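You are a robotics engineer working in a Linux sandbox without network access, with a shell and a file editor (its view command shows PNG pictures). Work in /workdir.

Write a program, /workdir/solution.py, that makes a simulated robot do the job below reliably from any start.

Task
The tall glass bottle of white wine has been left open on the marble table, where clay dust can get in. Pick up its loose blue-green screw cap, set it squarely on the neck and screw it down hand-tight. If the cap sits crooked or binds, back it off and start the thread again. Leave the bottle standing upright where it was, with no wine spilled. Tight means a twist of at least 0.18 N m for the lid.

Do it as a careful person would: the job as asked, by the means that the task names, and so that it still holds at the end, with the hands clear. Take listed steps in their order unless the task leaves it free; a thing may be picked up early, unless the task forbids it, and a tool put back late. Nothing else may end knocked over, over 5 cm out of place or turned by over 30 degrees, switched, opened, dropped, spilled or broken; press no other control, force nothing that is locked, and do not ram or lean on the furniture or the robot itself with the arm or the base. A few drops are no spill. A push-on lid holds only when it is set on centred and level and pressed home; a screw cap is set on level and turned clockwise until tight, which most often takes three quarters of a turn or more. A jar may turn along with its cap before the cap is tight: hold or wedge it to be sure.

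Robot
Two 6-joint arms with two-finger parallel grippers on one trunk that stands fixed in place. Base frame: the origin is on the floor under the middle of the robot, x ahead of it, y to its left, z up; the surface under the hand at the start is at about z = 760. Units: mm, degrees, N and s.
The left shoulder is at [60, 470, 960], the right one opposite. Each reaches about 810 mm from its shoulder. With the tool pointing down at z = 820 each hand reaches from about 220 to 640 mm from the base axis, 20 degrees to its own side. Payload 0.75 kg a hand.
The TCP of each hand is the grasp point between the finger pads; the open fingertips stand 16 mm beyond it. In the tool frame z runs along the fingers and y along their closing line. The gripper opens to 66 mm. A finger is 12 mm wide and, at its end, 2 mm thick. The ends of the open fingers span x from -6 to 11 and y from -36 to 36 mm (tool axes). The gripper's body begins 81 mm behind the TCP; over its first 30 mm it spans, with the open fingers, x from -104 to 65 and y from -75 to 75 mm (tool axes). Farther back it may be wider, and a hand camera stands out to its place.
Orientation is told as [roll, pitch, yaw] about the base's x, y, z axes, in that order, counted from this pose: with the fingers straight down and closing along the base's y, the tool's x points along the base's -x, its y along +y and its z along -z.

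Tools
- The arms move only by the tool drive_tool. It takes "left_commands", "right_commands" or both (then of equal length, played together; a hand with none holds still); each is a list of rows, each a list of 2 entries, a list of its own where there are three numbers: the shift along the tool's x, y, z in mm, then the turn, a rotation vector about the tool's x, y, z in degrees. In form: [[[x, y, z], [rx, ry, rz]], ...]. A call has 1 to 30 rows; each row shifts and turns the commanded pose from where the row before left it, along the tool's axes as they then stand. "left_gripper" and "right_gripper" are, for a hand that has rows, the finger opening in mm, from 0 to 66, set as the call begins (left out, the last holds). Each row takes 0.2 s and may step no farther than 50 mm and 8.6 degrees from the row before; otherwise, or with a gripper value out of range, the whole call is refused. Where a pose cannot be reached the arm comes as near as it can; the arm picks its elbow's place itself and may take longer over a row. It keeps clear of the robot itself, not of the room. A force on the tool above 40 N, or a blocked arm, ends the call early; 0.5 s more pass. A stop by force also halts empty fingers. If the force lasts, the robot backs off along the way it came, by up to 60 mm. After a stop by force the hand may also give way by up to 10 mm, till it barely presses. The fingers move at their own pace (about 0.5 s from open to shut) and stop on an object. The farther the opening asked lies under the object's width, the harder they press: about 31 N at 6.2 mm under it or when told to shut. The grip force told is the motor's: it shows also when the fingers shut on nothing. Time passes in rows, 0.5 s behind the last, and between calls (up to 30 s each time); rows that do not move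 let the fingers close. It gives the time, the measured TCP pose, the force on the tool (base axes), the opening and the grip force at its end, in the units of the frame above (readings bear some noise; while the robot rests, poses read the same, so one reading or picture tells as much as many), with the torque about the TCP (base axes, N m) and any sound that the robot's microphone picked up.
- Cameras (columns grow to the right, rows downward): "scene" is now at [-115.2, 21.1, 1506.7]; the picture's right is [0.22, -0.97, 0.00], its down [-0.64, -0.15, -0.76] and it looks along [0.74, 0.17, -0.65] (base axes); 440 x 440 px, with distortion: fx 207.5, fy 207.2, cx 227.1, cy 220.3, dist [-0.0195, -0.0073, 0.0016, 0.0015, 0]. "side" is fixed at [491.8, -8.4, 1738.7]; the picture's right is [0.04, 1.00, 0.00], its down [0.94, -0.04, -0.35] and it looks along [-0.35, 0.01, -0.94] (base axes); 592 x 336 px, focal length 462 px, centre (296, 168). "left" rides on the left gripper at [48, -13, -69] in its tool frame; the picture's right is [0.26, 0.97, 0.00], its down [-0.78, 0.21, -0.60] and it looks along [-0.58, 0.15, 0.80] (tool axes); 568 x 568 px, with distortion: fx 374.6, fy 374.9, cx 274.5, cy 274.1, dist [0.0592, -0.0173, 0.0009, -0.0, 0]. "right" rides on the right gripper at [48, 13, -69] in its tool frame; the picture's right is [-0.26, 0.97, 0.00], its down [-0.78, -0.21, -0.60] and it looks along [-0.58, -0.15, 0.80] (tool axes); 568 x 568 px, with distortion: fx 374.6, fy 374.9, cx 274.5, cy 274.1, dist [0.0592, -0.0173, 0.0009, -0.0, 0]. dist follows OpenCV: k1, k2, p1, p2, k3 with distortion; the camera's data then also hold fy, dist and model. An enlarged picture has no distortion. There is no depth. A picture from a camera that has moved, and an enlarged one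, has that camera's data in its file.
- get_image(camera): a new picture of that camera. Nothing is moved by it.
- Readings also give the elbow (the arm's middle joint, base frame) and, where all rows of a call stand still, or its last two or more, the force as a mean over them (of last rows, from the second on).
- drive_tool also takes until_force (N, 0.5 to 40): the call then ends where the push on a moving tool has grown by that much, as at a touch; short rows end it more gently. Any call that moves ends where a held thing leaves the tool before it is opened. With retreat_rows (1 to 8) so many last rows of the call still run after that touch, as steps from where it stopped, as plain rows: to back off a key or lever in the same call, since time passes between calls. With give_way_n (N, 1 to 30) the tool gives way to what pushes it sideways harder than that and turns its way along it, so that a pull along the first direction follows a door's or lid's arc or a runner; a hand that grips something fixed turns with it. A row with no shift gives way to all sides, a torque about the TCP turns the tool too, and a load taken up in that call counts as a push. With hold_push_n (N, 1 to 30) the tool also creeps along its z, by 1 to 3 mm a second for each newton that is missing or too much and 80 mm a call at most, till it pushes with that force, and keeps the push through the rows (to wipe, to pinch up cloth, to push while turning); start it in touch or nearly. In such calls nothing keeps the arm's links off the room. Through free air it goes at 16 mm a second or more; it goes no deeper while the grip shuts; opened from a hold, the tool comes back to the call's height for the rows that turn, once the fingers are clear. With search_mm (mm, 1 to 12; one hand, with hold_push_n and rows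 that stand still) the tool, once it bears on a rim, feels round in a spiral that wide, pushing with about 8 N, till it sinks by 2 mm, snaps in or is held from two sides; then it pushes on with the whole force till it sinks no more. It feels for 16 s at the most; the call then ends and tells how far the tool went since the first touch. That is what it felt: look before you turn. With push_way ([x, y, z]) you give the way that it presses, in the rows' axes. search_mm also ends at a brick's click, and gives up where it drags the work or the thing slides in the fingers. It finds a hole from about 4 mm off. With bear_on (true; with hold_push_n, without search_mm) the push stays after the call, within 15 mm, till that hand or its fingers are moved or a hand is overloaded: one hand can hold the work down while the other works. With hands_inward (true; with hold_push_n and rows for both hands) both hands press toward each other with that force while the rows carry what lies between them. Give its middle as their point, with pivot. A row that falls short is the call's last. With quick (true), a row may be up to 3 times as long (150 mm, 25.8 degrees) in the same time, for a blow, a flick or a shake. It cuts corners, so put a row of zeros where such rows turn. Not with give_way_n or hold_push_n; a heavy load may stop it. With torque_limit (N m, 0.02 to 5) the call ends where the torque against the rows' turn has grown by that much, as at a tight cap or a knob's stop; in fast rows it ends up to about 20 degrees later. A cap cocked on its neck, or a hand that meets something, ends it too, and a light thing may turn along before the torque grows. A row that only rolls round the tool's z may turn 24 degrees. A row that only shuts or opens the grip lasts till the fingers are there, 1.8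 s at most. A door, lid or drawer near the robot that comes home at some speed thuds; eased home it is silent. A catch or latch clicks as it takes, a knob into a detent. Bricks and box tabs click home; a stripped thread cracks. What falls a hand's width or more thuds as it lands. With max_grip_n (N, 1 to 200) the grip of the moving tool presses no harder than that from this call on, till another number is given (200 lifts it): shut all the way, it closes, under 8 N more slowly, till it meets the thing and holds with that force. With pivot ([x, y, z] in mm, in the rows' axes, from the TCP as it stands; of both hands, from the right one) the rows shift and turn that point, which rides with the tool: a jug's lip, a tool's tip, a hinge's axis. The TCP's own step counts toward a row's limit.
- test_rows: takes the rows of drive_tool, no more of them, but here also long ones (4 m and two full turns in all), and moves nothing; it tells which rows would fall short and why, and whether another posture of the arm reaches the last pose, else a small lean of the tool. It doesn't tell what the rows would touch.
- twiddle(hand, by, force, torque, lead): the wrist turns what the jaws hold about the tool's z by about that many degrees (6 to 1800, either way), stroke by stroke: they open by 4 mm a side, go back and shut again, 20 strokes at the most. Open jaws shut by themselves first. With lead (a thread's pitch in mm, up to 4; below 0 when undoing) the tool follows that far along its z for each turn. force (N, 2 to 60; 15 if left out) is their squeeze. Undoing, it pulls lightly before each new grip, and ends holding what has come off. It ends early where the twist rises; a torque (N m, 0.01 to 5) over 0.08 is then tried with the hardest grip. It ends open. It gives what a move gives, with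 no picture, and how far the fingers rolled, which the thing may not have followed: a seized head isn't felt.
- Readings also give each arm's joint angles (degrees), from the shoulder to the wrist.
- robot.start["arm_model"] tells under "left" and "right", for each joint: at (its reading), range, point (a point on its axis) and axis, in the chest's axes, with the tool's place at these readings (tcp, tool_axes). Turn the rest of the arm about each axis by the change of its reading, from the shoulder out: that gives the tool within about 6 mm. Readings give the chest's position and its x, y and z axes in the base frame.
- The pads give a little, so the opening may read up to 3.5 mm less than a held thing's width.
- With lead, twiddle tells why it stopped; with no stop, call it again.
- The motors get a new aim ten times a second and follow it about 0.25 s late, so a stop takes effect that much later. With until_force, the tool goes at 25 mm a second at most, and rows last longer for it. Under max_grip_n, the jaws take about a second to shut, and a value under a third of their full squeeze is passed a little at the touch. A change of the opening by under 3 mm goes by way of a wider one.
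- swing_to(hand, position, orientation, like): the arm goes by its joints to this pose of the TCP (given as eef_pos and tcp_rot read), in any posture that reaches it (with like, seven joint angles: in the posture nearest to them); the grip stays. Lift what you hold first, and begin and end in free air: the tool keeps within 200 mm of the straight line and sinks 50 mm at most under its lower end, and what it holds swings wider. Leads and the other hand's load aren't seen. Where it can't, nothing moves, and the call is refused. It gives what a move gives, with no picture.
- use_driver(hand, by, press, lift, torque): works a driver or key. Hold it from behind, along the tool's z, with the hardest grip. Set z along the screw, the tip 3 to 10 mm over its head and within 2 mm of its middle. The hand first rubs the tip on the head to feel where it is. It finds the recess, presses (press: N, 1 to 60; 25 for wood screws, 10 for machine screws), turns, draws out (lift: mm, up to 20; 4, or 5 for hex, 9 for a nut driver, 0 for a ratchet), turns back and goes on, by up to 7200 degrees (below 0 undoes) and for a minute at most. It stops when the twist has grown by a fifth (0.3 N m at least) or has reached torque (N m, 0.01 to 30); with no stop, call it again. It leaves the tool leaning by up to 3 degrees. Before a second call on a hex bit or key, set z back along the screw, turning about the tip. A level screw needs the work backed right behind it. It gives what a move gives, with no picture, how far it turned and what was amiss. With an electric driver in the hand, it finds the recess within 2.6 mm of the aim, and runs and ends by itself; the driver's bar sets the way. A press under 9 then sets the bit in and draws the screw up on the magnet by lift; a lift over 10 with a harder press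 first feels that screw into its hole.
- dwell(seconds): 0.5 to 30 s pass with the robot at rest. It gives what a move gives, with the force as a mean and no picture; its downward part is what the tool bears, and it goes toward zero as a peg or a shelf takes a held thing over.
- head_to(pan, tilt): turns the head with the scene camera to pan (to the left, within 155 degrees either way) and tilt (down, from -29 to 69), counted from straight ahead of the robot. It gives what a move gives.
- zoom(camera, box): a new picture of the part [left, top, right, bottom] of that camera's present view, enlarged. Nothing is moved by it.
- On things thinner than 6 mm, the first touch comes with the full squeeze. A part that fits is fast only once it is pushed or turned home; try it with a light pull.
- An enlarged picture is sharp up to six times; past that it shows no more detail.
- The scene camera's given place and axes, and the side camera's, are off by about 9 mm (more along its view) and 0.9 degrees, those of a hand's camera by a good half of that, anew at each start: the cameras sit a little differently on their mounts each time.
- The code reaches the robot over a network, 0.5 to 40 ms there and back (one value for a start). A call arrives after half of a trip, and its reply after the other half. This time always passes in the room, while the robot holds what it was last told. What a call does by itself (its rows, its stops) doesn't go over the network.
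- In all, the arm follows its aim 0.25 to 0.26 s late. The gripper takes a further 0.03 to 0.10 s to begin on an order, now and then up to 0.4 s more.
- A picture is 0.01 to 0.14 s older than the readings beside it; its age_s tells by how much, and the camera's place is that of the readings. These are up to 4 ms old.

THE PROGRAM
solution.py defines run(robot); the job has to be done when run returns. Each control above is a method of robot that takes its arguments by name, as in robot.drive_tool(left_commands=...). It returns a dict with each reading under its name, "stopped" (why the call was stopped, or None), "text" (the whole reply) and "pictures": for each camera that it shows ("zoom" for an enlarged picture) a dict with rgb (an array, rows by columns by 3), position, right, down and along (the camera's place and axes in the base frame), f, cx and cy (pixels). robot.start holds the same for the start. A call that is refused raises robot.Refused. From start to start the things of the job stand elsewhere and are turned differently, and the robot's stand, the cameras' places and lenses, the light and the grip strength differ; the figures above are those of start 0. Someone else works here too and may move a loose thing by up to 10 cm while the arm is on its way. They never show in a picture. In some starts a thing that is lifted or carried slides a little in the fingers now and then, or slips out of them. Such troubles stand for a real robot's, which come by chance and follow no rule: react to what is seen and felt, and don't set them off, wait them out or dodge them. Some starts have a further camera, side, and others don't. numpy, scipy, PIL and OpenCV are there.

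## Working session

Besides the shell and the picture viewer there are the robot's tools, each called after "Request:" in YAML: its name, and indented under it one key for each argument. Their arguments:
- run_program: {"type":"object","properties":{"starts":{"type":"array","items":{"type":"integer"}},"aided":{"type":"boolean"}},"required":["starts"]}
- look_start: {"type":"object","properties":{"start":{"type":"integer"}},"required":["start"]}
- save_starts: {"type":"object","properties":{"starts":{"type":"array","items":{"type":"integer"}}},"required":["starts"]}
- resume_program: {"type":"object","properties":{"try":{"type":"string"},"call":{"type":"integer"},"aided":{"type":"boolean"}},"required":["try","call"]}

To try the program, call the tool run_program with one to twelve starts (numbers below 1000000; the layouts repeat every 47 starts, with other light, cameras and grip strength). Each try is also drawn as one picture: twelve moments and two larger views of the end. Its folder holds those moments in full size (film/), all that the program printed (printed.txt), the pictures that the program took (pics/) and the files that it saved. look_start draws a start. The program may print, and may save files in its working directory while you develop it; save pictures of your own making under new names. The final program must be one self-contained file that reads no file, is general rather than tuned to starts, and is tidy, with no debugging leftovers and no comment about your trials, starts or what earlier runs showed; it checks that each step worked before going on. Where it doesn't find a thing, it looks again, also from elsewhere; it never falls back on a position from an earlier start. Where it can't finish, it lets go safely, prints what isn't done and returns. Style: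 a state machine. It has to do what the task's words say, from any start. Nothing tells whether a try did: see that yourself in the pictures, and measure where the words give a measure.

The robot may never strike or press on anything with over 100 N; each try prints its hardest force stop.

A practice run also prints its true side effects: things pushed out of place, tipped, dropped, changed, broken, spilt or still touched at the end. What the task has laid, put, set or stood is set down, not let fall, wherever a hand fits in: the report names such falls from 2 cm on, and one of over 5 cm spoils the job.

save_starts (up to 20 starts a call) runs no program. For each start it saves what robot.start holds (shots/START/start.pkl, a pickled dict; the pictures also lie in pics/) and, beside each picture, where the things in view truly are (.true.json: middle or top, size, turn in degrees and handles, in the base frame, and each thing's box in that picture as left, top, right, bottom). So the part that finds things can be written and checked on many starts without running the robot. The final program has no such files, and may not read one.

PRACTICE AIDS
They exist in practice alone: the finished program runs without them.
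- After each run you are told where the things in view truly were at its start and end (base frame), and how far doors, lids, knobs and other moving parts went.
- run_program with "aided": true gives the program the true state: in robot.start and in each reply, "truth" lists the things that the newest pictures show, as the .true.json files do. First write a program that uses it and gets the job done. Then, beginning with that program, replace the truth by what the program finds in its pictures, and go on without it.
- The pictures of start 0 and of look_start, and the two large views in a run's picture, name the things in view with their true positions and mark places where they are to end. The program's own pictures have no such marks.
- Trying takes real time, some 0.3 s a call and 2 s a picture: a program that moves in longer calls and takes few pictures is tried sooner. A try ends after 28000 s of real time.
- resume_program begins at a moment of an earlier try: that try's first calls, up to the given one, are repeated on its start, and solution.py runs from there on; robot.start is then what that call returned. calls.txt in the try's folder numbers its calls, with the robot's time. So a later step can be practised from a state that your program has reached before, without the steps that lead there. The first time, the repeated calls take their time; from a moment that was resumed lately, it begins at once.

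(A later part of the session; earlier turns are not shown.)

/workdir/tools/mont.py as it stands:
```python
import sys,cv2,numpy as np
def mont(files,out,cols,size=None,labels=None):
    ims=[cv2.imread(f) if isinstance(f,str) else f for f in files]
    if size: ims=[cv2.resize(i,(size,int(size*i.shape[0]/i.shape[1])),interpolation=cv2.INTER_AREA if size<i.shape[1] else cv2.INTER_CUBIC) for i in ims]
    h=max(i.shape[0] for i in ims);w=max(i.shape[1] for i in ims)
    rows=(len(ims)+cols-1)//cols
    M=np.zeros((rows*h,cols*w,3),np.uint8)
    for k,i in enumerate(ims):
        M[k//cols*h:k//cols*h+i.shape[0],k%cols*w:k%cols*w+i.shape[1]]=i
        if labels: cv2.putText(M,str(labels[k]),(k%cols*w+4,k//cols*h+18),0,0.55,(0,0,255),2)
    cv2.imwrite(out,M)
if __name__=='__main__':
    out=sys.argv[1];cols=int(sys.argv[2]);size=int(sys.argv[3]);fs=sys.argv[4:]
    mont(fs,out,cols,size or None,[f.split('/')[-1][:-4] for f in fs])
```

View /workdir/out/m2.png

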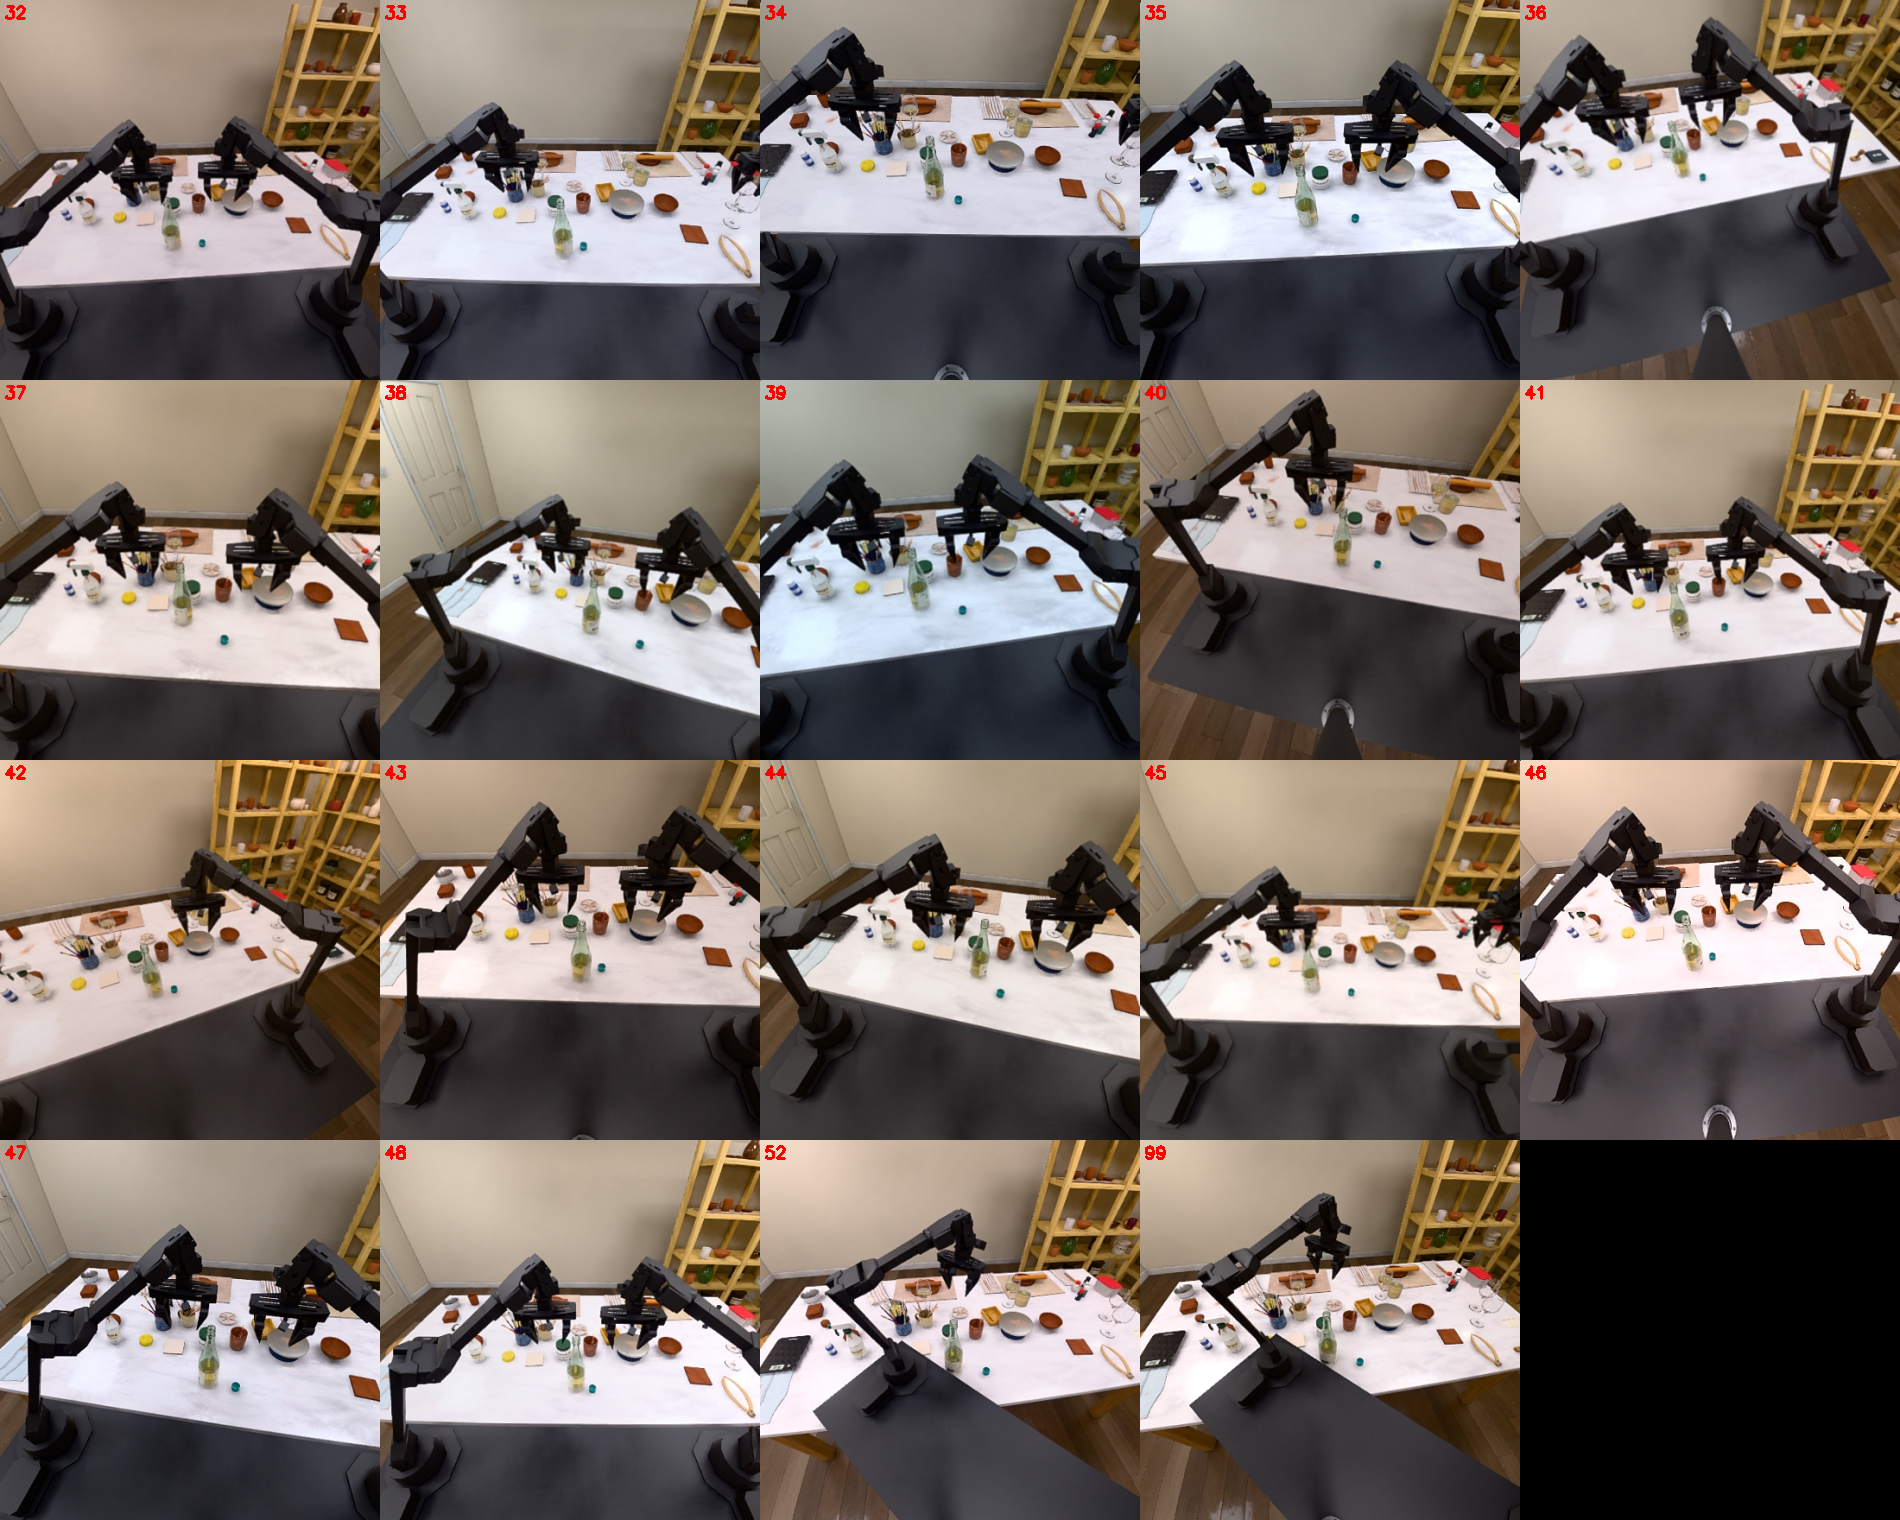

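```bash
cd /workdir; cat > tools/camerr.py <<'E'
import pickle,json,glob,sys,os,numpy as np,cv2
def proj(c,P):
    R=np.array([c['right'],c['down'],c['along']]);p=(np.atleast_2d(P)-c['position'])@R.T
    K=np.array([[c['f'],0,c['cx']],[0,c.get('fy',c['f']),c['cy']],[0,0,1]])
    return cv2.projectPoints(p,np.zeros(3),np.zeros(3),K,np.array(c.get('dist',np.zeros(5)),float))[0][:,0]
for i in range(0,24):
    d=pickle.load(open(f'shots/{i}/start.pkl','rb'))
    s=f'{i:2d} '
    for cn in ['scene','side','left','right']:
        th={x['name']:x for x in json.load(open(f'shots/{i}/pics/000_{cn}.true.json'))['things']}
        l=th.get('lid');c=d['pictures'][cn]
        if l and 'box' in l:
            b=l['box'];u=np.array([b[0]+b[2],b[1]+b[3]])/2
            e=(u-proj(c,l['centre'])[0])/c['f']*57.3
            s+=f'{cn} {e[0]:5.1f} {e[1]:5.1f} f{c["f"]:.0f} | '
        else: s+=f'{cn} ----- ----- f{c["f"]:.0f} | '
    B=np.array(th['white wine bottle']['centre'])
    print(s,'dL %.0f dR %.0f'%(np.hypot(B[0]-60,B[1]-470),np.hypot(B[0]-60,B[1]+470)), d['pictures']['left']['rgb'].shape, d['pictures']['scene']['rgb'].shape)
E
python3 tools/camerr.py
python3 - <<'E'
import pickle,numpy as np
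from scipy.spatial.transform import Rotation as Ro
for i in range(0,8):
    d=pickle.load(open(f'/workdir/shots/{i}/start.pkl','rb'))
    for h in ['left','right']:
        R=Ro.from_euler('xyz',d[h+'_tcp_rot'],degrees=True).as_matrix()@np.diag([-1,1,-1.])
        c=d['pictures'][h]
        print(i,h,np.round((c['position']-d[h+'_eef_pos'])@R,1),np.round(c['along']@R,3),np.round(c['right']@R,3),c['cx'],c['cy'],c['dist'])
E
```

```text
 0 scene   0.2   0.1 f208 | side   0.2   0.1 f462 | left  -2.9   0.0 f375 | right  -1.3  -0.8 f375 |  dL 541 dR 608 (568, 568, 3) (440, 440, 3)
 1 scene  -0.3   0.3 f242 | side   0.4   0.4 f462 | left   4.3  -1.3 f375 | right  -1.9   2.6 f375 |  dL 574 dR 580 (568, 568, 3) (440, 440, 3)
 2 scene   0.2  -0.3 f242 | side  -0.3   0.2 f462 | left  -1.0  -1.5 f375 | right ----- ----- f375 |  dL 542 dR 630 (568, 568, 3) (440, 440, 3)
 3 scene  -0.0  -0.3 f228 | side   0.2  -0.4 f462 | left   0.0   1.2 f375 | right  -0.8  -2.7 f375 |  dL 571 dR 623 (568, 568, 3) (440, 440, 3)
 4 scene  -0.2  -0.2 f247 | side   0.2  -0.3 f462 | left   4.9   1.7 f375 | right  -3.4   0.4 f375 |  dL 529 dR 637 (568, 568, 3) (440, 440, 3)
 5 scene  -0.5   0.1 f229 | side   0.3  -0.3 f462 | left  -3.4  -0.6 f375 | right ----- ----- f375 |  dL 221 dR 834 (568, 568, 3) (440, 440, 3)
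 6 scene ----- ----- f217 | side ----- ----- f462 | left ----- ----- f375 | right ----- ----- f375 |  dL 431 dR 738 (568, 568, 3) (440, 440, 3)
 7 scene   0.2  -0.9 f207 | side   0.4  -0.3 f462 | left  -2.9  -2.9 f375 | right ----- ----- f375 |  dL 450 dR 716 (568, 568, 3) (440, 440, 3)
 8 scene  -0.5  -0.2 f243 | side   0.1  -0.2 f462 | left   6.3   5.5 f375 | right   0.5  -1.3 f375 |  dL 505 dR 652 (568, 568, 3) (440, 440, 3)
 9 scene   0.5   0.6 f229 | side   0.7   0.4 f462 | left  -2.2  -5.2 f375 | right  -2.4   0.4 f375 |  dL 656 dR 598 (568, 568, 3) (440, 440, 3)
10 scene   0.0   0.5 f204 | side  -0.2  -0.3 f462 | left   0.8   5.5 f375 | right   2.4  -7.7 f375 |  dL 508 dR 609 (568, 568, 3) (440, 440, 3)
11 scene   0.5   0.2 f210 | side  -0.6  -0.1 f462 | left ----- ----- f375 | right  -0.2   3.5 f375 |  dL 617 dR 642 (568, 568, 3) (440, 440, 3)
12 scene  -1.6   0.1 f212 | side   0.5  -0.1 f459 | left  -3.9  -5.2 f375 | right   1.5   2.8 f375 |  dL 535 dR 694 (568, 568, 3) (440, 440, 3)
13 scene  -0.4   0.1 f230 | side   1.0   0.4 f462 | left  -3.6  -0.5 f375 | right ----- ----- f375 |  dL 535 dR 692 (568, 568, 3) (440, 440, 3)
14 scene  -0.1  -1.2 f237 | side  -0.2  -0.2 f462 | left  -2.1   0.6 f375 | right  -0.1  -2.0 f375 |  dL 535 dR 602 (568, 568, 3) (440, 440, 3)
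15 scene  -0.5  -0.1 f210 | side  -0.4  -0.1 f462 | left ----- ----- f375 | right   1.0  -2.9 f375 |  dL 561 dR 601 (568, 568, 3) (440, 440, 3)
16 scene   0.0   0.5 f236 | side   0.0   0.2 f462 | left  -5.4  -4.6 f375 | right   2.6  -0.6 f375 |  dL 581 dR 585 (568, 568, 3) (440, 440, 3)
17 scene   1.0  -0.6 f236 | side   0.1  -0.7 f462 | left   0.0  -2.6 f375 | right   3.2  -3.5 f375 |  dL 545 dR 593 (568, 568, 3) (440, 440, 3)
18 scene   0.4   0.1 f238 | side   0.7  -0.2 f462 | left  -0.3   3.1 f375 | right ----- ----- f375 |  dL 498 dR 599 (568, 568, 3) (440, 440, 3)
19 scene  -0.3   0.6 f211 | side  -0.4  -0.0 f462 | left   0.7   1.7 f375 | right   3.7  -1.6 f375 |  dL 545 dR 572 (568, 568, 3) (440, 440, 3)
20 scene  -0.8  -0.0 f246 | side  -0.4  -0.1 f462 | left   1.2   3.4 f375 | right  -1.2   0.7 f375 |  dL 479 dR 636 (568, 568, 3) (440, 440, 3)
21 scene  -0.1   0.2 f214 | side   0.2  -0.8 f462 | left   1.1   0.5 f375 | right  -2.1  -1.7 f375 |  dL 497 dR 629 (568, 568, 3) (440, 440, 3)
22 scene  -0.8   0.3 f209 | side  -0.1  -0.5 f462 | left  -1.1  -2.5 f375 | right  -0.2   0.9 f375 |  dL 585 dR 636 (568, 568, 3) (440, 440, 3)
23 scene ----- ----- f214 | side ----- ----- f462 | left ----- ----- f375 | right ----- ----- f375 |  dL 482 dR 678 (568, 568, 3) (440, 440, 3)
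0 left [ 48.8 -13.5 -68.3] [-0.577  0.153  0.803] [0.256 0.967 0.   ] 274.5 274.1 [ 0.0592 -0.0173  0.0009 -0.      0.    ]
0 right [ 48.4  13.1 -68.8] [-0.577 -0.152  0.802] [-0.256  0.967 -0.001] 274.5 274.1 [ 0.0592 -0.0173  0.0009 -0.      0.    ]
1 left [ 48.4 -12.8 -68.5] [-0.576  0.152  0.803] [0.256 0.967 0.001] 274.5 274.1 [ 0.0592 -0.0173  0.0009 -0.      0.    ]
1 right [ 47.8  13.5 -69.1] [-0.576 -0.153  0.803] [-0.256  0.967  0.   ] 274.5 274.1 [ 0.0592 -0.0173  0.0009 -0.      0.    ]
2 left [ 50.2 -13.3 -67.3] [-0.577  0.153  0.802] [0.257 0.966 0.   ] 274.5 274.1 [ 0.0592 -0.0173  0.0009 -0.      0.    ]
2 right [ 48.2  13.4 -68.7] [-0.578 -0.152  0.802] [-0.256  0.967 -0.001] 274.5 274.1 [ 0.0592 -0.0173  0.0009 -0.      0.    ]
3 left [ 46.6 -13.4 -68.2] [-0.577  0.153  0.802] [0.257 0.966 0.   ] 274.5 274.1 [ 0.0592 -0.0173  0.0009 -0.      0.    ]
3 right [ 48.2  11.8 -68.7] [-0.576 -0.152  0.803] [-0.255  0.967  0.   ] 274.5 274.1 [ 0.0592 -0.0173  0.0009 -0.      0.    ]
4 left [ 47.9 -13.6 -68.8] [-0.577  0.153  0.802] [ 0.255  0.967 -0.   ] 274.5 274.1 [ 0.0592 -0.0173  0.0009 -0.      0.    ]
4 right [ 48.2  12.8 -68.9] [-0.576 -0.153  0.803] [-0.257  0.966 -0.   ] 274.5 274.1 [ 0.0592 -0.0173  0.0009 -0.      0.    ]
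5 left [ 48.6 -13.3 -68.3] [-0.577  0.154  0.802] [ 0.257  0.966 -0.001] 274.5 274.1 [ 0.0592 -0.0173  0.0009 -0.      0.    ]
5 right [ 48.2  13.1 -68.7] [-0.577 -0.153  0.802] [-0.256  0.967  0.   ] 274.5 274.1 [ 0.0592 -0.0173  0.0009 -0.      0.    ]
6 left [ 48.9 -12.6 -68.4] [-0.576  0.154  0.803] [ 0.257  0.966 -0.   ] 274.5 274.1 [ 0.0592 -0.0173  0.0009 -0.      0.    ]
6 right [ 47.7  13.3 -69.2] [-0.576 -0.152  0.803] [-0.255  0.967  0.   ] 274.5 274.1 [ 0.0592 -0.0173  0.0009 -0.      0.    ]
7 left [ 48.6 -11.9 -68.6] [-0.579  0.151  0.801] [0.255 0.967 0.001] 274.5 274.1 [ 0.0592 -0.0173  0.0009 -0.      0.    ]
7 right [ 47.2  13.4 -69. ] [-0.577 -0.155  0.802] [-0.258  0.966  0.001] 274.5 274.1 [ 0.0592 -0.0173  0.0009 -0.      0.    ]
```

```bash
cd /workdir; mkdir -p dev; cat > dev/lib0.py <<'E'
import numpy as np, pickle, time, cv2
from scipy.spatial.transform import Rotation as Ro
np.set_printoptions(precision=1, suppress=True, linewidth=160)
R0=np.diag([-1.,1.,-1.])
def rot(v): return Ro.from_rotvec(np.asarray(v,float),degrees=True).as_matrix()
def rvec(R): return Ro.from_matrix(R).as_rotvec(degrees=True)
def rpy2R(a): return Ro.from_euler('xyz',a,degrees=True).as_matrix()@R0
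def R2rpy(R): return Ro.from_matrix(R@R0).as_euler('xyz',degrees=True)
def lean(az,tilt,flip=False):
    R=rot([0,0,az])@rot([0,-tilt,0])@R0
    return R@rot([0,0,180]) if flip else R
def proj(c,P):
    R=np.array([c['right'],c['down'],c['along']]);p=(np.atleast_2d(P)-c['position'])@R.T
    K=np.array([[c['f'],0,c['cx']],[0,c.get('fy',c['f']),c['cy']],[0,0,1]])
    return cv2.projectPoints(p,np.zeros(3),np.zeros(3),K,np.array(c.get('dist',np.zeros(5)),float))[0][:,0]
class Rec:
    def __init__(s,robot):
        s.r=robot;s.last=dict(robot.start);s.log=[('start',{},s._strip(robot.start))];s.cmd={h:s.pose(h) for h in('left','right')}
    def _strip(s,d): return d
    def call(s,name,**k):
        t=time.time();d=getattr(s.r,name)(**k)
        s.log.append((name,k,d));s.last.update(d);s.dt=time.time()-t
        return d
    def save(s):
        pickle.dump(s.log,open('log.pkl','wb'))
    def pose(s,h): return np.array(s.last[h+'_eef_pos'],float),rpy2R(s.last[h+'_tcp_rot'])
    def rows(s,h,p,R,step=25,ang=6,frm=None):
        p0,Rr=frm or s.cmd[h]
        w=rvec(Rr.T@R);n=int(max(1,np.ceil(np.linalg.norm(p-p0)/step),np.ceil(np.linalg.norm(w)/ang)))
        out=[]
        for i in range(n):
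            out.append([list(map(float,Rr.T@(p-p0)/n)),list(map(float,w/n))]);Rr=Rr@rot(w/n)
        return out
    def go(s,h,p,R,grip=None,step=25,ang=6,**k):
        p=np.array(p,float);rows=s.rows(h,p,R,step,ang)
        if grip is not None:k[h+'_gripper']=grip
        for i in range(0,len(rows),30):
            d=s.call('drive_tool',**{h+'_commands':rows[i:i+30]},**k)
        s.cmd[h]=(p,R);return d
    def show(s,h,tag=''):
        p,R=s.pose(h);pc,Rc=s.cmd[h];d=s.last
        print(f"[{len(s.log)-1}] {tag} t={d['t']:.1f} {h} p={p} err={p-pc} rerr={rvec(R@Rc.T)} F={np.array(d[h+'_contact_force'])} T={d[h+'_torque']} w={d[h+'_gripper_width']} g={d[h+'_gripper_force']} stop={d['stopped']}")
    def zoom(s,cam,P,half):
        c=s.cams[cam];u=proj(c,P)[0]
        return s.call('zoom',camera=cam,box=[float(u[0]-half),float(u[1]-half),float(u[0]+half),float(u[1]+half)])
    @property
    def cams(s):
        c={}
        for n,k,d in s.log: c.update(d.get('pictures') or {})
        return c
    def truth(s,name):
        for n,k,d in s.log[::-1]:
            for t in d.get('truth') or []:
                if t['name']==name: return t
E
cat > dev/e1.py <<'E'
def run(robot):
    r=Rec(robot)
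    try:
        print(type(robot.start.get('truth')), robot.start.get('truth'))
        print([a for a in dir(robot) if not a.startswith('_')])
        B=np.array([389,41,1056.]);C=np.array([370,-70,772.])
        d=r.zoom('scene',B-[0,0,20],18);print(d['text'],r.dt,{k:(v.shape if k=='rgb' else v) for k,v in d['pictures']['zoom'].items()})
        d=r.zoom('scene',B-[0,0,150],45);print(d['pictures']['zoom']['rgb'].shape,d['pictures']['zoom']['f'])
        d=r.zoom('scene',C,18)
        d=r.zoom('side',B,28);print(d['pictures']['zoom']['rgb'].shape,d['pictures']['zoom']['f'])
        p,R=r.pose('right')
        d=r.go('right',p,R);print(d['text'],r.dt,list(d),list(d['pictures']));r.show('right')
        for i in range(3):
            d=r.go('right',p,R);r.show('right','zero')
        r.go('right',[300,-250,1100],lean(60,45));r.show('right');print(r.dt)
        for i in range(2):
            d=r.go('right',*r.cmd['right']);r.show('right','zero')
        for dp in [[1,0,0],[1,0,0],[2,0,0],[4,0,0],[-1,0,0],[-1,0,0],[-2,0,0],[-4,0,0],[0,0,2],[0,0,2],[0,0,4],[0,0,-2],[0,0,-2],[0,0,-4]]:
            r.go('right',r.cmd['right'][0]+dp,r.cmd['right'][1]);r.show('right',str(dp))
        r.go('right',[340,-130,860],lean(60,45));r.show('right')
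        d=r.call('get_image',camera='right');print(d['text'],r.dt)
        r.zoom('right',C,100)
        r.go('right',[340,-130,1060],lean(60,45));r.show('right')
        r.go('right',[365,-10,1090],lean(60,45));r.show('right')
        d=r.call('get_image',camera='right')
        r.zoom('right',B,140)
        r.go('left',[250,200,1100],lean(-52,60));r.show('left')
        r.go('left',[330,120,1000],lean(-52,90));r.show('left')
        d=r.call('get_image',camera='left')
        d=r.call('get_image',camera='scene')
        r.zoom('scene',B,70)
        d=r.call('get_image',camera='side')
        print(r.call('test_rows',right_commands=[[[0,0,300],[0,0,0]]]))
    finally: r.save()
E
cat dev/lib0.py dev/e1.py > solution.py
```

```text
(no output)
```

Request:
run_program:
  starts: [0]
  aided: true

```text
start 0: the program crashed; ended at 20 s after 28 calls; force stops 0; side effects: none; picture: runs/004_start0/film.png
truly, at the start (base frame, mm): white wine bottle middle [389.0, 41.0, 908.0], turned 18.0 degrees; lid middle [370.0, -70.0, 772.0], turned -180.0 degrees; glaze jar lid middle [580.0, 70.0, 844.0], turned -90.0 degrees; stirring stick middle [579.0, -80.0, 853.0], turned -177.0 degrees; glaze brush middle [571.0, -70.0, 854.0], turned -174.0 degrees
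truly, at the end (base frame, mm): white wine bottle middle [389.0, 41.0, 908.0], turned 18.0 degrees; lid middle [370.0, -70.0, 772.0], turned -180.0 degrees; stirring stick middle [579.0, -80.0, 853.0], turned -177.0 degrees; brush beaker middle [600.0, -70.0, 808.0], turned -180.0 degrees; banding wheel top middle [610.0, -290.0, 817.0], turned to 0.0 degrees (shut 0.0, open 360.0); glaze jar lid middle [580.0, 70.0, 844.0], turned -90.0 degrees; glaze jar middle [580.0, 70.0, 804.0], turned -90.0 degrees; banding wheel middle [610.0, -290.0, 781.0], turned 180.0 degrees; tapered wooden rib middle [724.0, -208.0, 772.0], turned -163.0 degrees; bamboo box middle [729.0, -205.0, 776.0], turned -168.0 degrees; bisque tile middle [550.0, 220.0, 764.0], turned -176.0 degrees
truly, parts that move: banding wheel top turns from 0 (shut) to 360 (open) degrees: 0 at the start, 0 to 0 on the way, 0 at the end
-0.2 -6. ] T=[0.06, -0.36, -0.16] w=65.9 g=0.0 stop=None
[18] [-2, 0, 0] t=12.7 right p=[ 304.  -252.7 1099.1] err=[ 0.  -2.7 -0.9] rerr=[ 0.5 -0.  -0.1] F=[-1.  -1.1 -3.9] T=[0.14, -0.39, -0.19] w=65.9 g=0.0 stop=None
[19] [-4, 0, 0] t=13.4 right p=[ 302.4 -251.3 1098.3] err=[ 2.4 -1.3 -1.7] rerr=[ 0.4  0.3 -0.1] F=[10.   4.7  5.6] T=[0.11, 0.03, 0.03] w=65.9 g=0.1 stop=None
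[20] [0, 0, 2] t=14.1 right p=[ 301.9 -251.5 1097.8] err=[ 1.9 -1.5 -4.2] rerr=[ 0.3  0.4 -0.1] F=[ 4.4  2.4 -3. ] T=[0.27, -0.28, -0.16] w=65.9 g=0.1 stop=None
[21] [0, 0, 2] t=14.8 right p=[ 301.  -251.9 1097. ] err=[ 1.  -1.9 -7. ] rerr=[ 0.1  0.8 -0.2] F=[ 1.8 -0.5 -8.7] T=[0.28, -0.27, -0.15] w=65.9 g=0.0 stop=None
[22] [0, 0, 4] t=15.5 right p=[ 300.1 -251.6 1100.1] err=[ 0.1 -1.6 -7.9] rerr=[ 0.   1.  -0.1] F=[  0.    2.5 -11.3] T=[0.19, -0.28, -0.18] w=65.9 g=0.0 stop=None
[23] [0, 0, -2] t=16.2 right p=[ 299.9 -251.4 1100.5] err=[-0.1 -1.4 -5.5] rerr=[ 0.   1.  -0.1] F=[ 3.  -1.9 -3.4] T=[-0.06, 0.34, 0.25] w=65.9 g=0.1 stop=None
[24] [0, 0, -2] t=17.0 right p=[ 300.8 -251.2 1101.5] err=[ 0.8 -1.2 -2.5] rerr=[ 0.2  0.7 -0.1] F=[ 4.2 -1.1  0.8] T=[-0.19, 0.34, 0.22] w=65.9 g=0.1 stop=None
[25] [0, 0, -4] t=17.7 right p=[ 301.5 -250.5 1101.2] err=[ 1.5 -0.5  1.2] rerr=[0.4 0.3 0.1] F=[6.8 5.  8.1] T=[-0.26, 0.32, 0.21] w=65.9 g=0.1 stop=None
[26]  t=20.4 right p=[ 340.2 -132.1  863.1] err=[ 0.2 -2.1  3.1] rerr=[-0.1 -0.1 -0. ] F=[-7.6 -8.3  4.6] T=[-0.41, -0.05, -0.21] w=65.9 g=0.1 stop=None
taken 1.0761983394622803
Traceback (most recent call last):
  File "solution.py", line 76, in run
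    r.zoom('right',C,100)
    ~~~~~~^^^^^^^^^^^^^^^
  File "solution.py", line 45, in zoom
    return s.call('zoom',camera=cam,box=[float(u[0]-half),float(u[1]-half),float(u[0]+half),float(u[1]+half)])
           ~~~~~~^^^^^^^^^^^^^^^^^^^^^^^^^^^^^^^^^^^^^^^^^^^^^^^^^^^^^^^^^^^^^^^^^^^^^^^^^^^^^^^^^^^^^^^^^^^^^
  File "solution.py", line 21, in call
    t=time.time();d=getattr(s.r,name)(**k)
                    ~~~~~~~~~~~~~~~~~^^^^^
Refused: -13.302193455589673 is not a number from 0 to 568
```

```bash
cd /workdir/runs/004_start0; ls . pics film; cut -c1-900 printed.txt | head -60; head -8 calls.txt
```

```text
.:
calls.txt
film
film.png
log.pkl
pics
printed.txt
solution.py

film:
00_0s.png
01_0s.png
02_6s.png
03_6s.png
04_6s.png
05_11s.png
06_11s.png
07_17s.png
08_17s.png
09_17s.png
10_20s.png
11_20s.png

pics:
000_left.json
000_left.png
000_right.json
000_right.png
000_scene.json
000_scene.png
000_side.json
000_side.png
001_zoom.json
001_zoom.png
002_zoom.json
002_zoom.png
003_zoom.json
003_zoom.png
004_zoom.json
004_zoom.png
030_right.json
030_right.png
<class 'list'> [{'name': 'white wine bottle', 'centre': [389.0, 41.0, 908.0], 'size': [79.0, 79.0, 296.0], 'yaw': 18.0, 'tilt': 0, 'foot_top_z': [760.0, 1056.0]}, {'name': 'lid', 'centre': [370.0, -70.0, 772.0], 'size': [33.0, 33.0, 24.0], 'yaw': -180.0, 'tilt': 0, 'foot_top_z': [760.0, 784.0]}, {'name': 'glaze jar lid', 'centre': [580.0, 70.0, 844.0], 'size': [75.0, 74.0, 15.0], 'yaw': -90.0, 'tilt': 0, 'foot_top_z': [836.0, 851.0]}, {'name': 'stirring stick', 'centre': [579.0, -80.0, 853.0], 'size': [16.0, 4.0, 180.0], 'yaw': -177.0, 'tilt': 21, 'foot_top_z': [766.0, 940.0]}, {'name': 'glaze brush', 'centre': [571.0, -70.0, 854.0], 'size': [18.0, 9.0, 190.0], 'yaw': -174.0, 'tilt': 27, 'foot_top_z': [765.0, 943.0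]}]
['Refused', 'start']
12.17 times; it has an f, cx and cy of its own 1.0651376247406006 {'position': array([-115.2,   21.1, 1506.7]), 'right': array([ 0.2, -1. ,  0. ]), 'down': array([-0.6, -0.1, -0.8]), 'along': array([ 0.7,  0.2, -0.7]), 'f': 2526.2, 'cx': -124.6, 'cy': 101.9, 'age_s': 0.042, 'rgb': (440, 440, 3)}
(440, 440, 3) 1011.0
(336, 592, 3) 2769.5
t: 0.8
left_eef_pos: [276.5, 90.0, 1162.9]
left_tcp_rot: [0.6, 0.1, 0.1]
left_contact_force: [-8.4, 16.5, -15.8]
left_mean force: [-7.65, 13.68, -13.06]
left_torque: [-0.42, -0.16, -0.04]
left_gripper_width: 66.0
left_gripper_force: 0.0
left_joint angles: [60.4, 26.1, 0.0, 31.8, -0.2, 122.8, 60.3]
left_elbow: [153.8, 308.6, 1202.8]
right_eef_pos: [273.8, -96.8, 1161.2]
right_tcp_rot: [-0.6, 0.3, 0.1]
right_contact_force: [8.8, 15.1, 14.2]
right_mean force: [7.44, 12.14, 12.22]
right_torque: [-0.33, 0.26, 0.05]
right_gripper_width: 65.9
right_gripper_force: 0.1
right_joint angles: [60.2, 22.9, 0.0, 37.6, 0.0, 120.2, 60.1]
right_elbow: [144.0, -322.0, 1213.4]
right joints allow a turn about the tool's z of: [110.0, -230.0]
chest position: [0.1, -0.1, 960.0]
chest axes: [[1.0, 0.0, 0.0], [0.0, 1.0, 0.0], [0.0, 0.0, 1.0]]
head pan, tilt: [12.9, 40.8] 0.5523314476013184 ['stopped', 'text', 't', 'left_eef_pos', 'left_tcp_rot', 'left_contact_force', 'left_mean force', 'left_torque', 'left_gripper_width', 'left_gripper_force', 'left_joint angles', 'left_elbow', 'right_eef_pos', 'right_tcp_rot', 'right_contact_force', 'right_mean force', 'right_torque', 'right_gripper_width', 'right_gripper_force', 'right_joint angles', 'right_elbow', "right joints allow a turn about the tool's z of", 'chest position', 'chest axes', 'head pan, tilt', 'truth', 'pictures'] []
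[5]  t=0.8 right p=[ 273.8  -96.8 1161.2] err=[ 0.3  0.4 -0.5] rerr=[ 0.1 -0.1 -0. ] F=[ 8.8 15.1 14.2] T=[-0.33, 0.26, 0.05] w=65.9 g=0.1 stop=None
[6] zero t=1.5 right p=[ 273.6  -96.7 1161.1] err=[ 0.1  0.5 -0.6] rerr=[ 0.1 -0.1 -0. ] F=[ 8.5 14.6 14.4] T=[-0.31, 0.27, 0.05] w=65.9 g=0.0 stop=None
[7] zero t=2.2 right p=[ 273.6  -96.7 1161. ] err=[ 0.1  0.5 -0.7] rerr=[ 0.1 -0.1 -0. ] F=[ 8.2 13.4 12.8] T=[-0.32, 0.25, 0.02] w=65.9 g=0.0 stop=None
[8] zero t=2.9 right p=[ 273.6  -96.7 1160.9] err=[ 0.1  0.5 -0.8] rerr=[ 0.1 -0.1 -0. ] F=[ 7.5 12.5 12.7] T=[-0.31, 0.25, 0.03] w=65.9 g=0.1 stop=None
[9]  t=6.1 right p=[ 298.7 -249.4 1098.4] err=[-1.3  0.6 -1.6] rerr=[-0.1  0.3  0.1] F=[8.5 5.  8. ] T=[-0.25, 0.3, 0.19] w=65.9 g=0.0 stop=None
1.445359230041504
[10] zero t=6.8 right p=[ 298.7 -249.4 1098. ] err=[-1.3  0.6 -2. ] rerr=[ 0.2  0.3 -0. ] F=[9.  6.  7.5] T=[-0.27, 0.34, 0.21] w=65.9 g=0.0 stop=None
[11] zero t=7.5 right p=[ 298.8 -249.3 1098.1] err=[-1.2  0.7 -1.9] rerr=[0.2 0.4 0. ] F=[7.8 5.8 6.2] T=[-0.27, 0.3, 0.17] w=65.9 g=0.0 stop=None
[12] [1, 0, 0] t=8.2 right p=[ 299.9 -250.4 1098.3] err=[-1.1 -0.4 -1.7] rerr=[ 0.2  0.2 -0.1] F=[5.1 4.5 2.2] T=[-0.05, -0.09, -0.05] w=65.9 g=0.1 stop=None
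[13] [1, 0, 0] t=8.9 right p=[ 299.9 -250.5 1098.3] err=[-2.1 -0.5 -1.7] rerr=[ 0.2  0.2 -0.1] F=[2.9 3.1 0.4] T=[-0.12, 0.05, 0.02] w=65.9 g=0.0 stop=None
[14] [2, 0, 0] t=9.6 right p=[ 301.3 -251.7 1098.8] err=[-2.7 -1.7 -1.2] rerr=[ 0.3 -0.  -0.1] F=[-4.6 -0.6 -5.2] T=[-0.01, -0.11, -0.04] w=65.9 g=0.0 stop=None
[15] [4, 0, 0] t=10.3 right p=[ 303.7 -253.  1098.7] err=[-4.3 -3.  -1.3] rerr=[ 0.4 -0.1 -0.2] F=[-9.  -1.7 -8.2] T=[0.0, -0.25, -0.13] w=65.9 g=0.1 stop=None
[16] [-1, 0, 0] t=11.2 right p=[ 304.3 -252.8 1099. ] err=[-2.7 -2.8 -1. ] rerr=[ 0.5 -0.2 -0.1] F=[-4.9 -0.8 -4.7] T=[-0.01, -0.3, -0.19] w=65.9 g=0.1 stop=None
[17] [-1, 0, 0] t=12.0 right p=[ 304.1 -252.7 1099.1] err=[-1.9 -2.7 -0.9] rerr=[ 0.5 -0.1 -0.1] F=[-5.  -0.2 -6. ] T=[0.06, -0.36, -0.16] w=65.9 g=0.0 stop=None
[18] [-2, 0, 0] t=12.7 right p=[ 304.  -252.7 1099.1] err=[ 0.  -2.7 -0.9] rerr=[ 0.5 -0.  -0.1] F=[-1.  -1.1 -3.9] T=[0.14, -0.39, -0.19] w=65.9 g=0.0 stop=None
[19] [-4, 0, 0] t=13.4 right p=[ 302.4 -251.3 1098.3] err=[ 2.4 -1.3 -1.7] rerr=[ 0.4  0.3 -0.1] F=[10.   4.7  5.6] T=[0.11, 0.03, 0.03] w=65.9 g=0.1 stop=None
[20] [0, 0, 2] t=14.1 right p=[ 301.9 -251.5 1097.8] err=[ 1.9 -1.5 -4.2] rerr=[ 0.3  0.4 -0.1] F=[ 4.4  2.4 -3. ] T=[0.27, -0.28, -0.16] w=65.9 g=0.1 stop=None
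[21] [0, 0, 2] t=14.8 right p=[ 301.  -251.9 1097. ] err=[ 1.  -1.9 -7. ] rerr=[ 0.1  0.8 -0.2] F=[ 1.8 -0.5 -8.7] T=[0.28, -0.27, -0.15] w=65.9 g=0.0 stop=None
[22] [0, 0, 4] t=15.5 right p=[ 300.1 -251.6 1100.1] err=[ 0.1 -1.6 -7.9] rerr=[ 0.   1.  -0.1] F=[  0.    2.5 -11.3] T=[0.19, -0.28, -0.18] w=65.9 g=0.0 stop=None
[23] [0, 0, -2] t=16.2 right p=[ 299.9 -251.4 1100.5] err=[-0.1 -1.4 -5.5] rerr=[ 0.   1.  -0.1] F=[ 3.  -1.9 -3.4] T=[-0.06, 0.34, 0.25] w=65.9 g=0.1 stop=None
[24] [0, 0, -2] t=17.0 right p=[ 300.8 -251.2 1101.5] err=[ 0.8 -1.2 -2.5] rerr=[ 0.2  0.7 -0.1] F=[ 4.2 -1.1  0.8] T=[-0.19, 0.34, 0.22] w=65.9 g=0.1 stop=None
[25] [0, 0, -4] t=17.7 right p=[ 301.5 -250.5 1101.2] err=[ 1.5 -0.5  1.2] rerr=[0.4 0.3 0.1] F=[6.8 5.  8.1] T=[-0.26, 0.32, 0.21] w=65.9 g=0.1 stop=None
[26]  t=20.4 right p=[ 340.2 -132.1  863.1] err=[ 0.2 -2.1  3.1] rerr=[-0.1 -0.1 -0. ] F=[-7.6 -8.3  4.6] T=[-0.41, -0.05, -0.21] w=65.9 g=0.1 stop=None
taken 1.0761983394622803
Traceback (most recent call last):
  File "solution.py", line 76, in run
    r.zoom('right',C,100)
    ~~~~~~^^^^^^^^^^^^^^^
1 0.1 s zoom
2 0.1 s zoom
3 0.1 s zoom
4 0.1 s zoom
5 0.8 s drive_tool
6 1.5 s drive_tool
7 2.2 s drive_tool
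8 2.9 s drive_tool
```

```bash
cd /workdir; python3 tools/mont.py out/a.png 3 0 runs/004_start0/pics/00[1-4]_zoom.png runs/004_start0/pics/030_right.png
```

```text
(no output)
```

View /workdir/out/a.png

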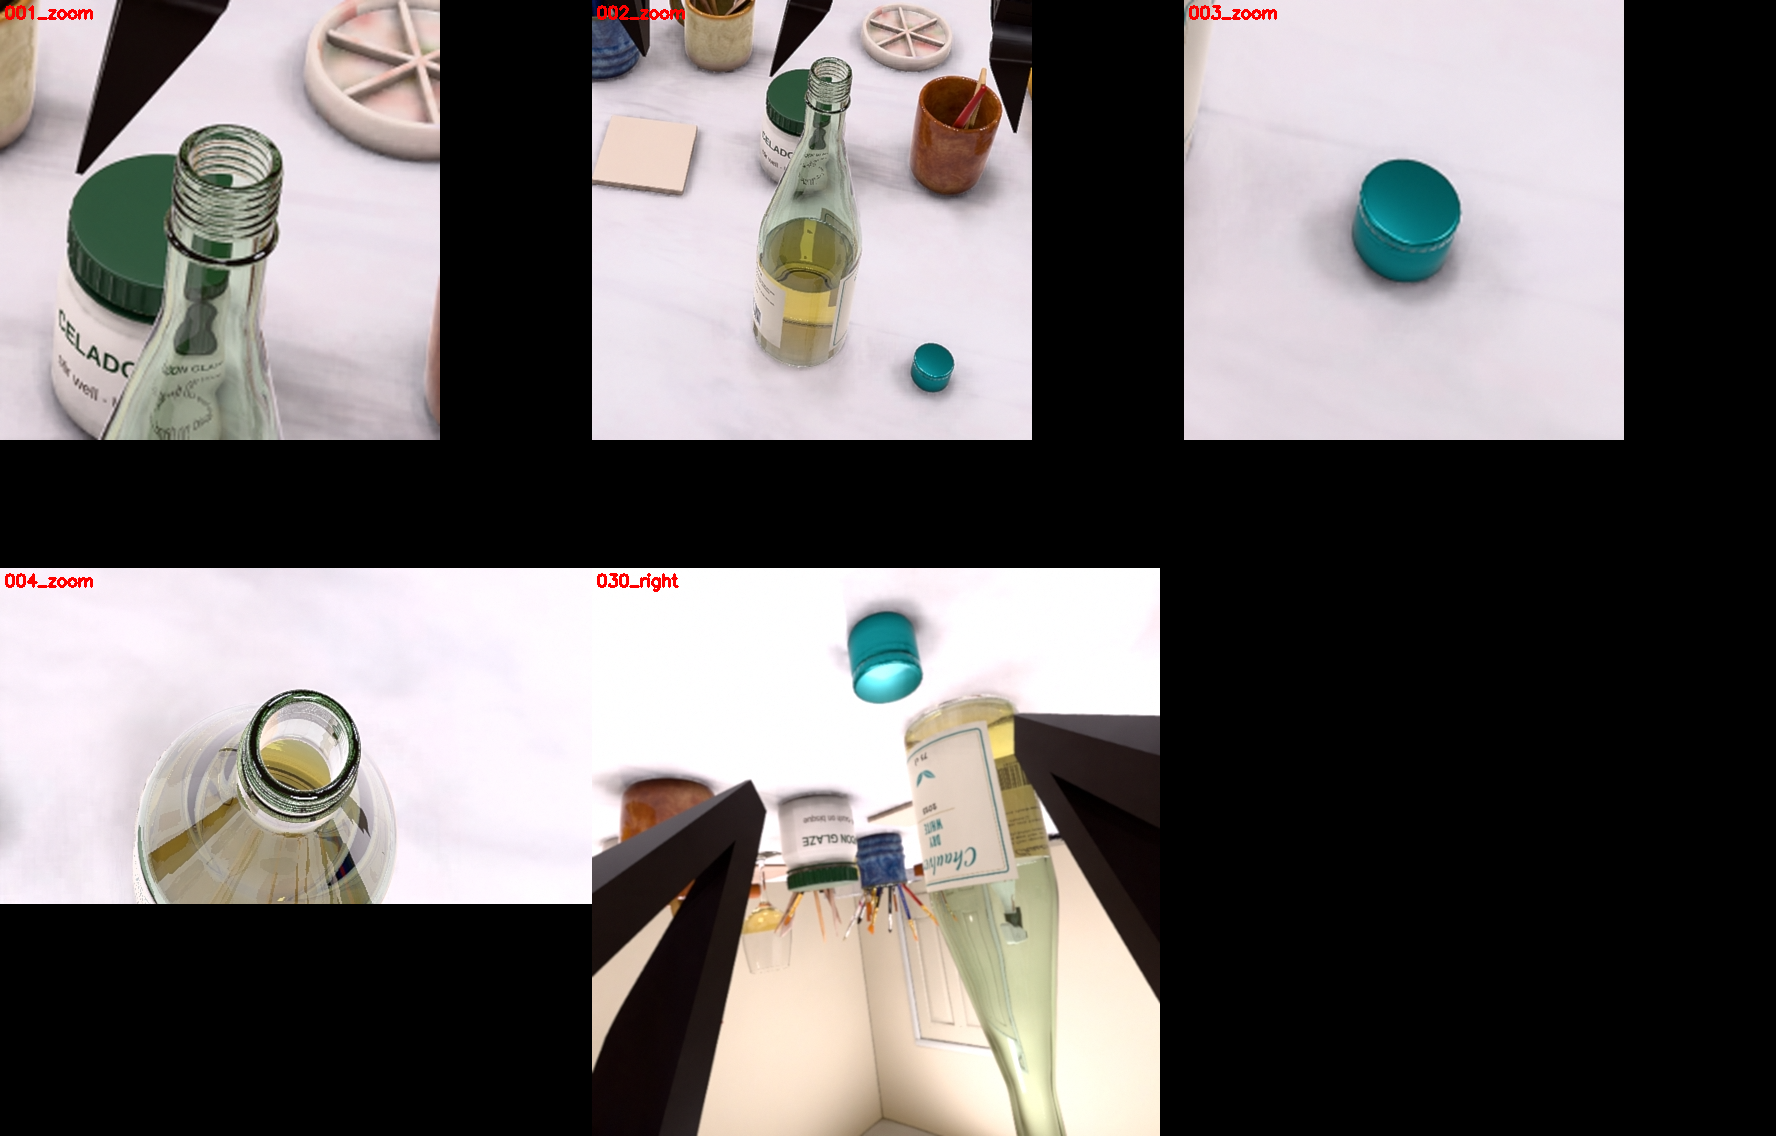

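```bash
cd /workdir; python3 - <<'E'
s=open('dev/lib0.py').read()
s=s.replace("""        return s.call('zoom',camera=cam,box=[float(u[0]-half),float(u[1]-half),float(u[0]+half),float(u[1]+half)])""",
"""        H,W=c['rgb'].shape[:2];u=np.clip(u,[half,half],[W-half,H-half])
        return s.call('zoom',camera=cam,box=[float(u[0]-half),float(u[1]-half),float(u[0]+half),float(u[1]+half)])
    def go2(s,L,Rr,step=25,ang=6,**k):
        def n(h,p,R):
            p0,R0_=s.cmd[h];return max(1,np.linalg.norm(p-p0)/step,np.linalg.norm(rvec(R0_.T@R))/ang)
        T={'left':(np.array(L[0],float),L[1]),'right':(np.array(Rr[0],float),Rr[1])}
        N=int(np.ceil(max(n(h,*T[h]) for h in T)));rows={}
        for h in T:
            p0,Rc=s.cmd[h];p,R=T[h];w=rvec(Rc.T@R);rows[h]=[]
            for i in range(N):
                rows[h].append([list(map(float,Rc.T@(p-p0)/N)),list(map(float,w/N))]);Rc=Rc@rot(w/N)
            s.cmd[h]=T[h]
        for i in range(0,N,30):
            d=s.call('drive_tool',left_commands=rows['left'][i:i+30],right_commands=rows['right'][i:i+30],**k)
        return d""")
open('dev/lib0.py','w').write(s)
E
cat > dev/e2.py <<'E'
def run(robot):
    r=Rec(robot)
    try:
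        P=[([300,-200,1150],10,0,0),([300,-200,1130],25,5,0),([320,-220,1100],40,10,0),([330,-230,1080],55,20,0),([330,-230,1060],70,30,0),
           ([330,-210,1060],55,45,0),([330,-210,1060],35,45,0),([330,-210,1060],15,40,0),([330,-260,1000],20,25,15),([340,-290,950],30,15,-15),([350,-260,900],45,10,0),
           ([360,-220,860],60,20,0),([360,-200,840],40,30,0),([340,-220,880],20,10,0),([330,-240,950],0,0,0),([330,-240,1000],-25,0,0),([330,-240,1050],15,-10,0),([380,-170,1080],45,20,0),([400,-150,1090],60,40,0),([400,-150,1090],60,60,0),([400,-150,1060],45,80,0)]
        for p,az,t,ro in P:
            pl=np.array([p[0]-20,-p[1]+90,p[2]])
            r.go2((pl,lean(-az,t)@rot([0,0,-ro])),(p,lean(az,t)@rot([0,0,ro])));r.show('left');r.show('right')
            r.call('get_image',camera='left');r.call('get_image',camera='right')
        r.go2(([250,470,1150],lean(0,20)),([250,-470,1150],lean(0,20)))
        r.call('head_to',pan=0,tilt=40)
        r.call('get_image',camera='scene')
        for y in [150,0,-150,-300,300]:
            r.zoom('scene',[600,y,800],40)
        r.call('get_image',camera='side')
    finally: r.save()
E
cat dev/lib0.py dev/e2.py > solution.py
```

```text
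(no output)
```

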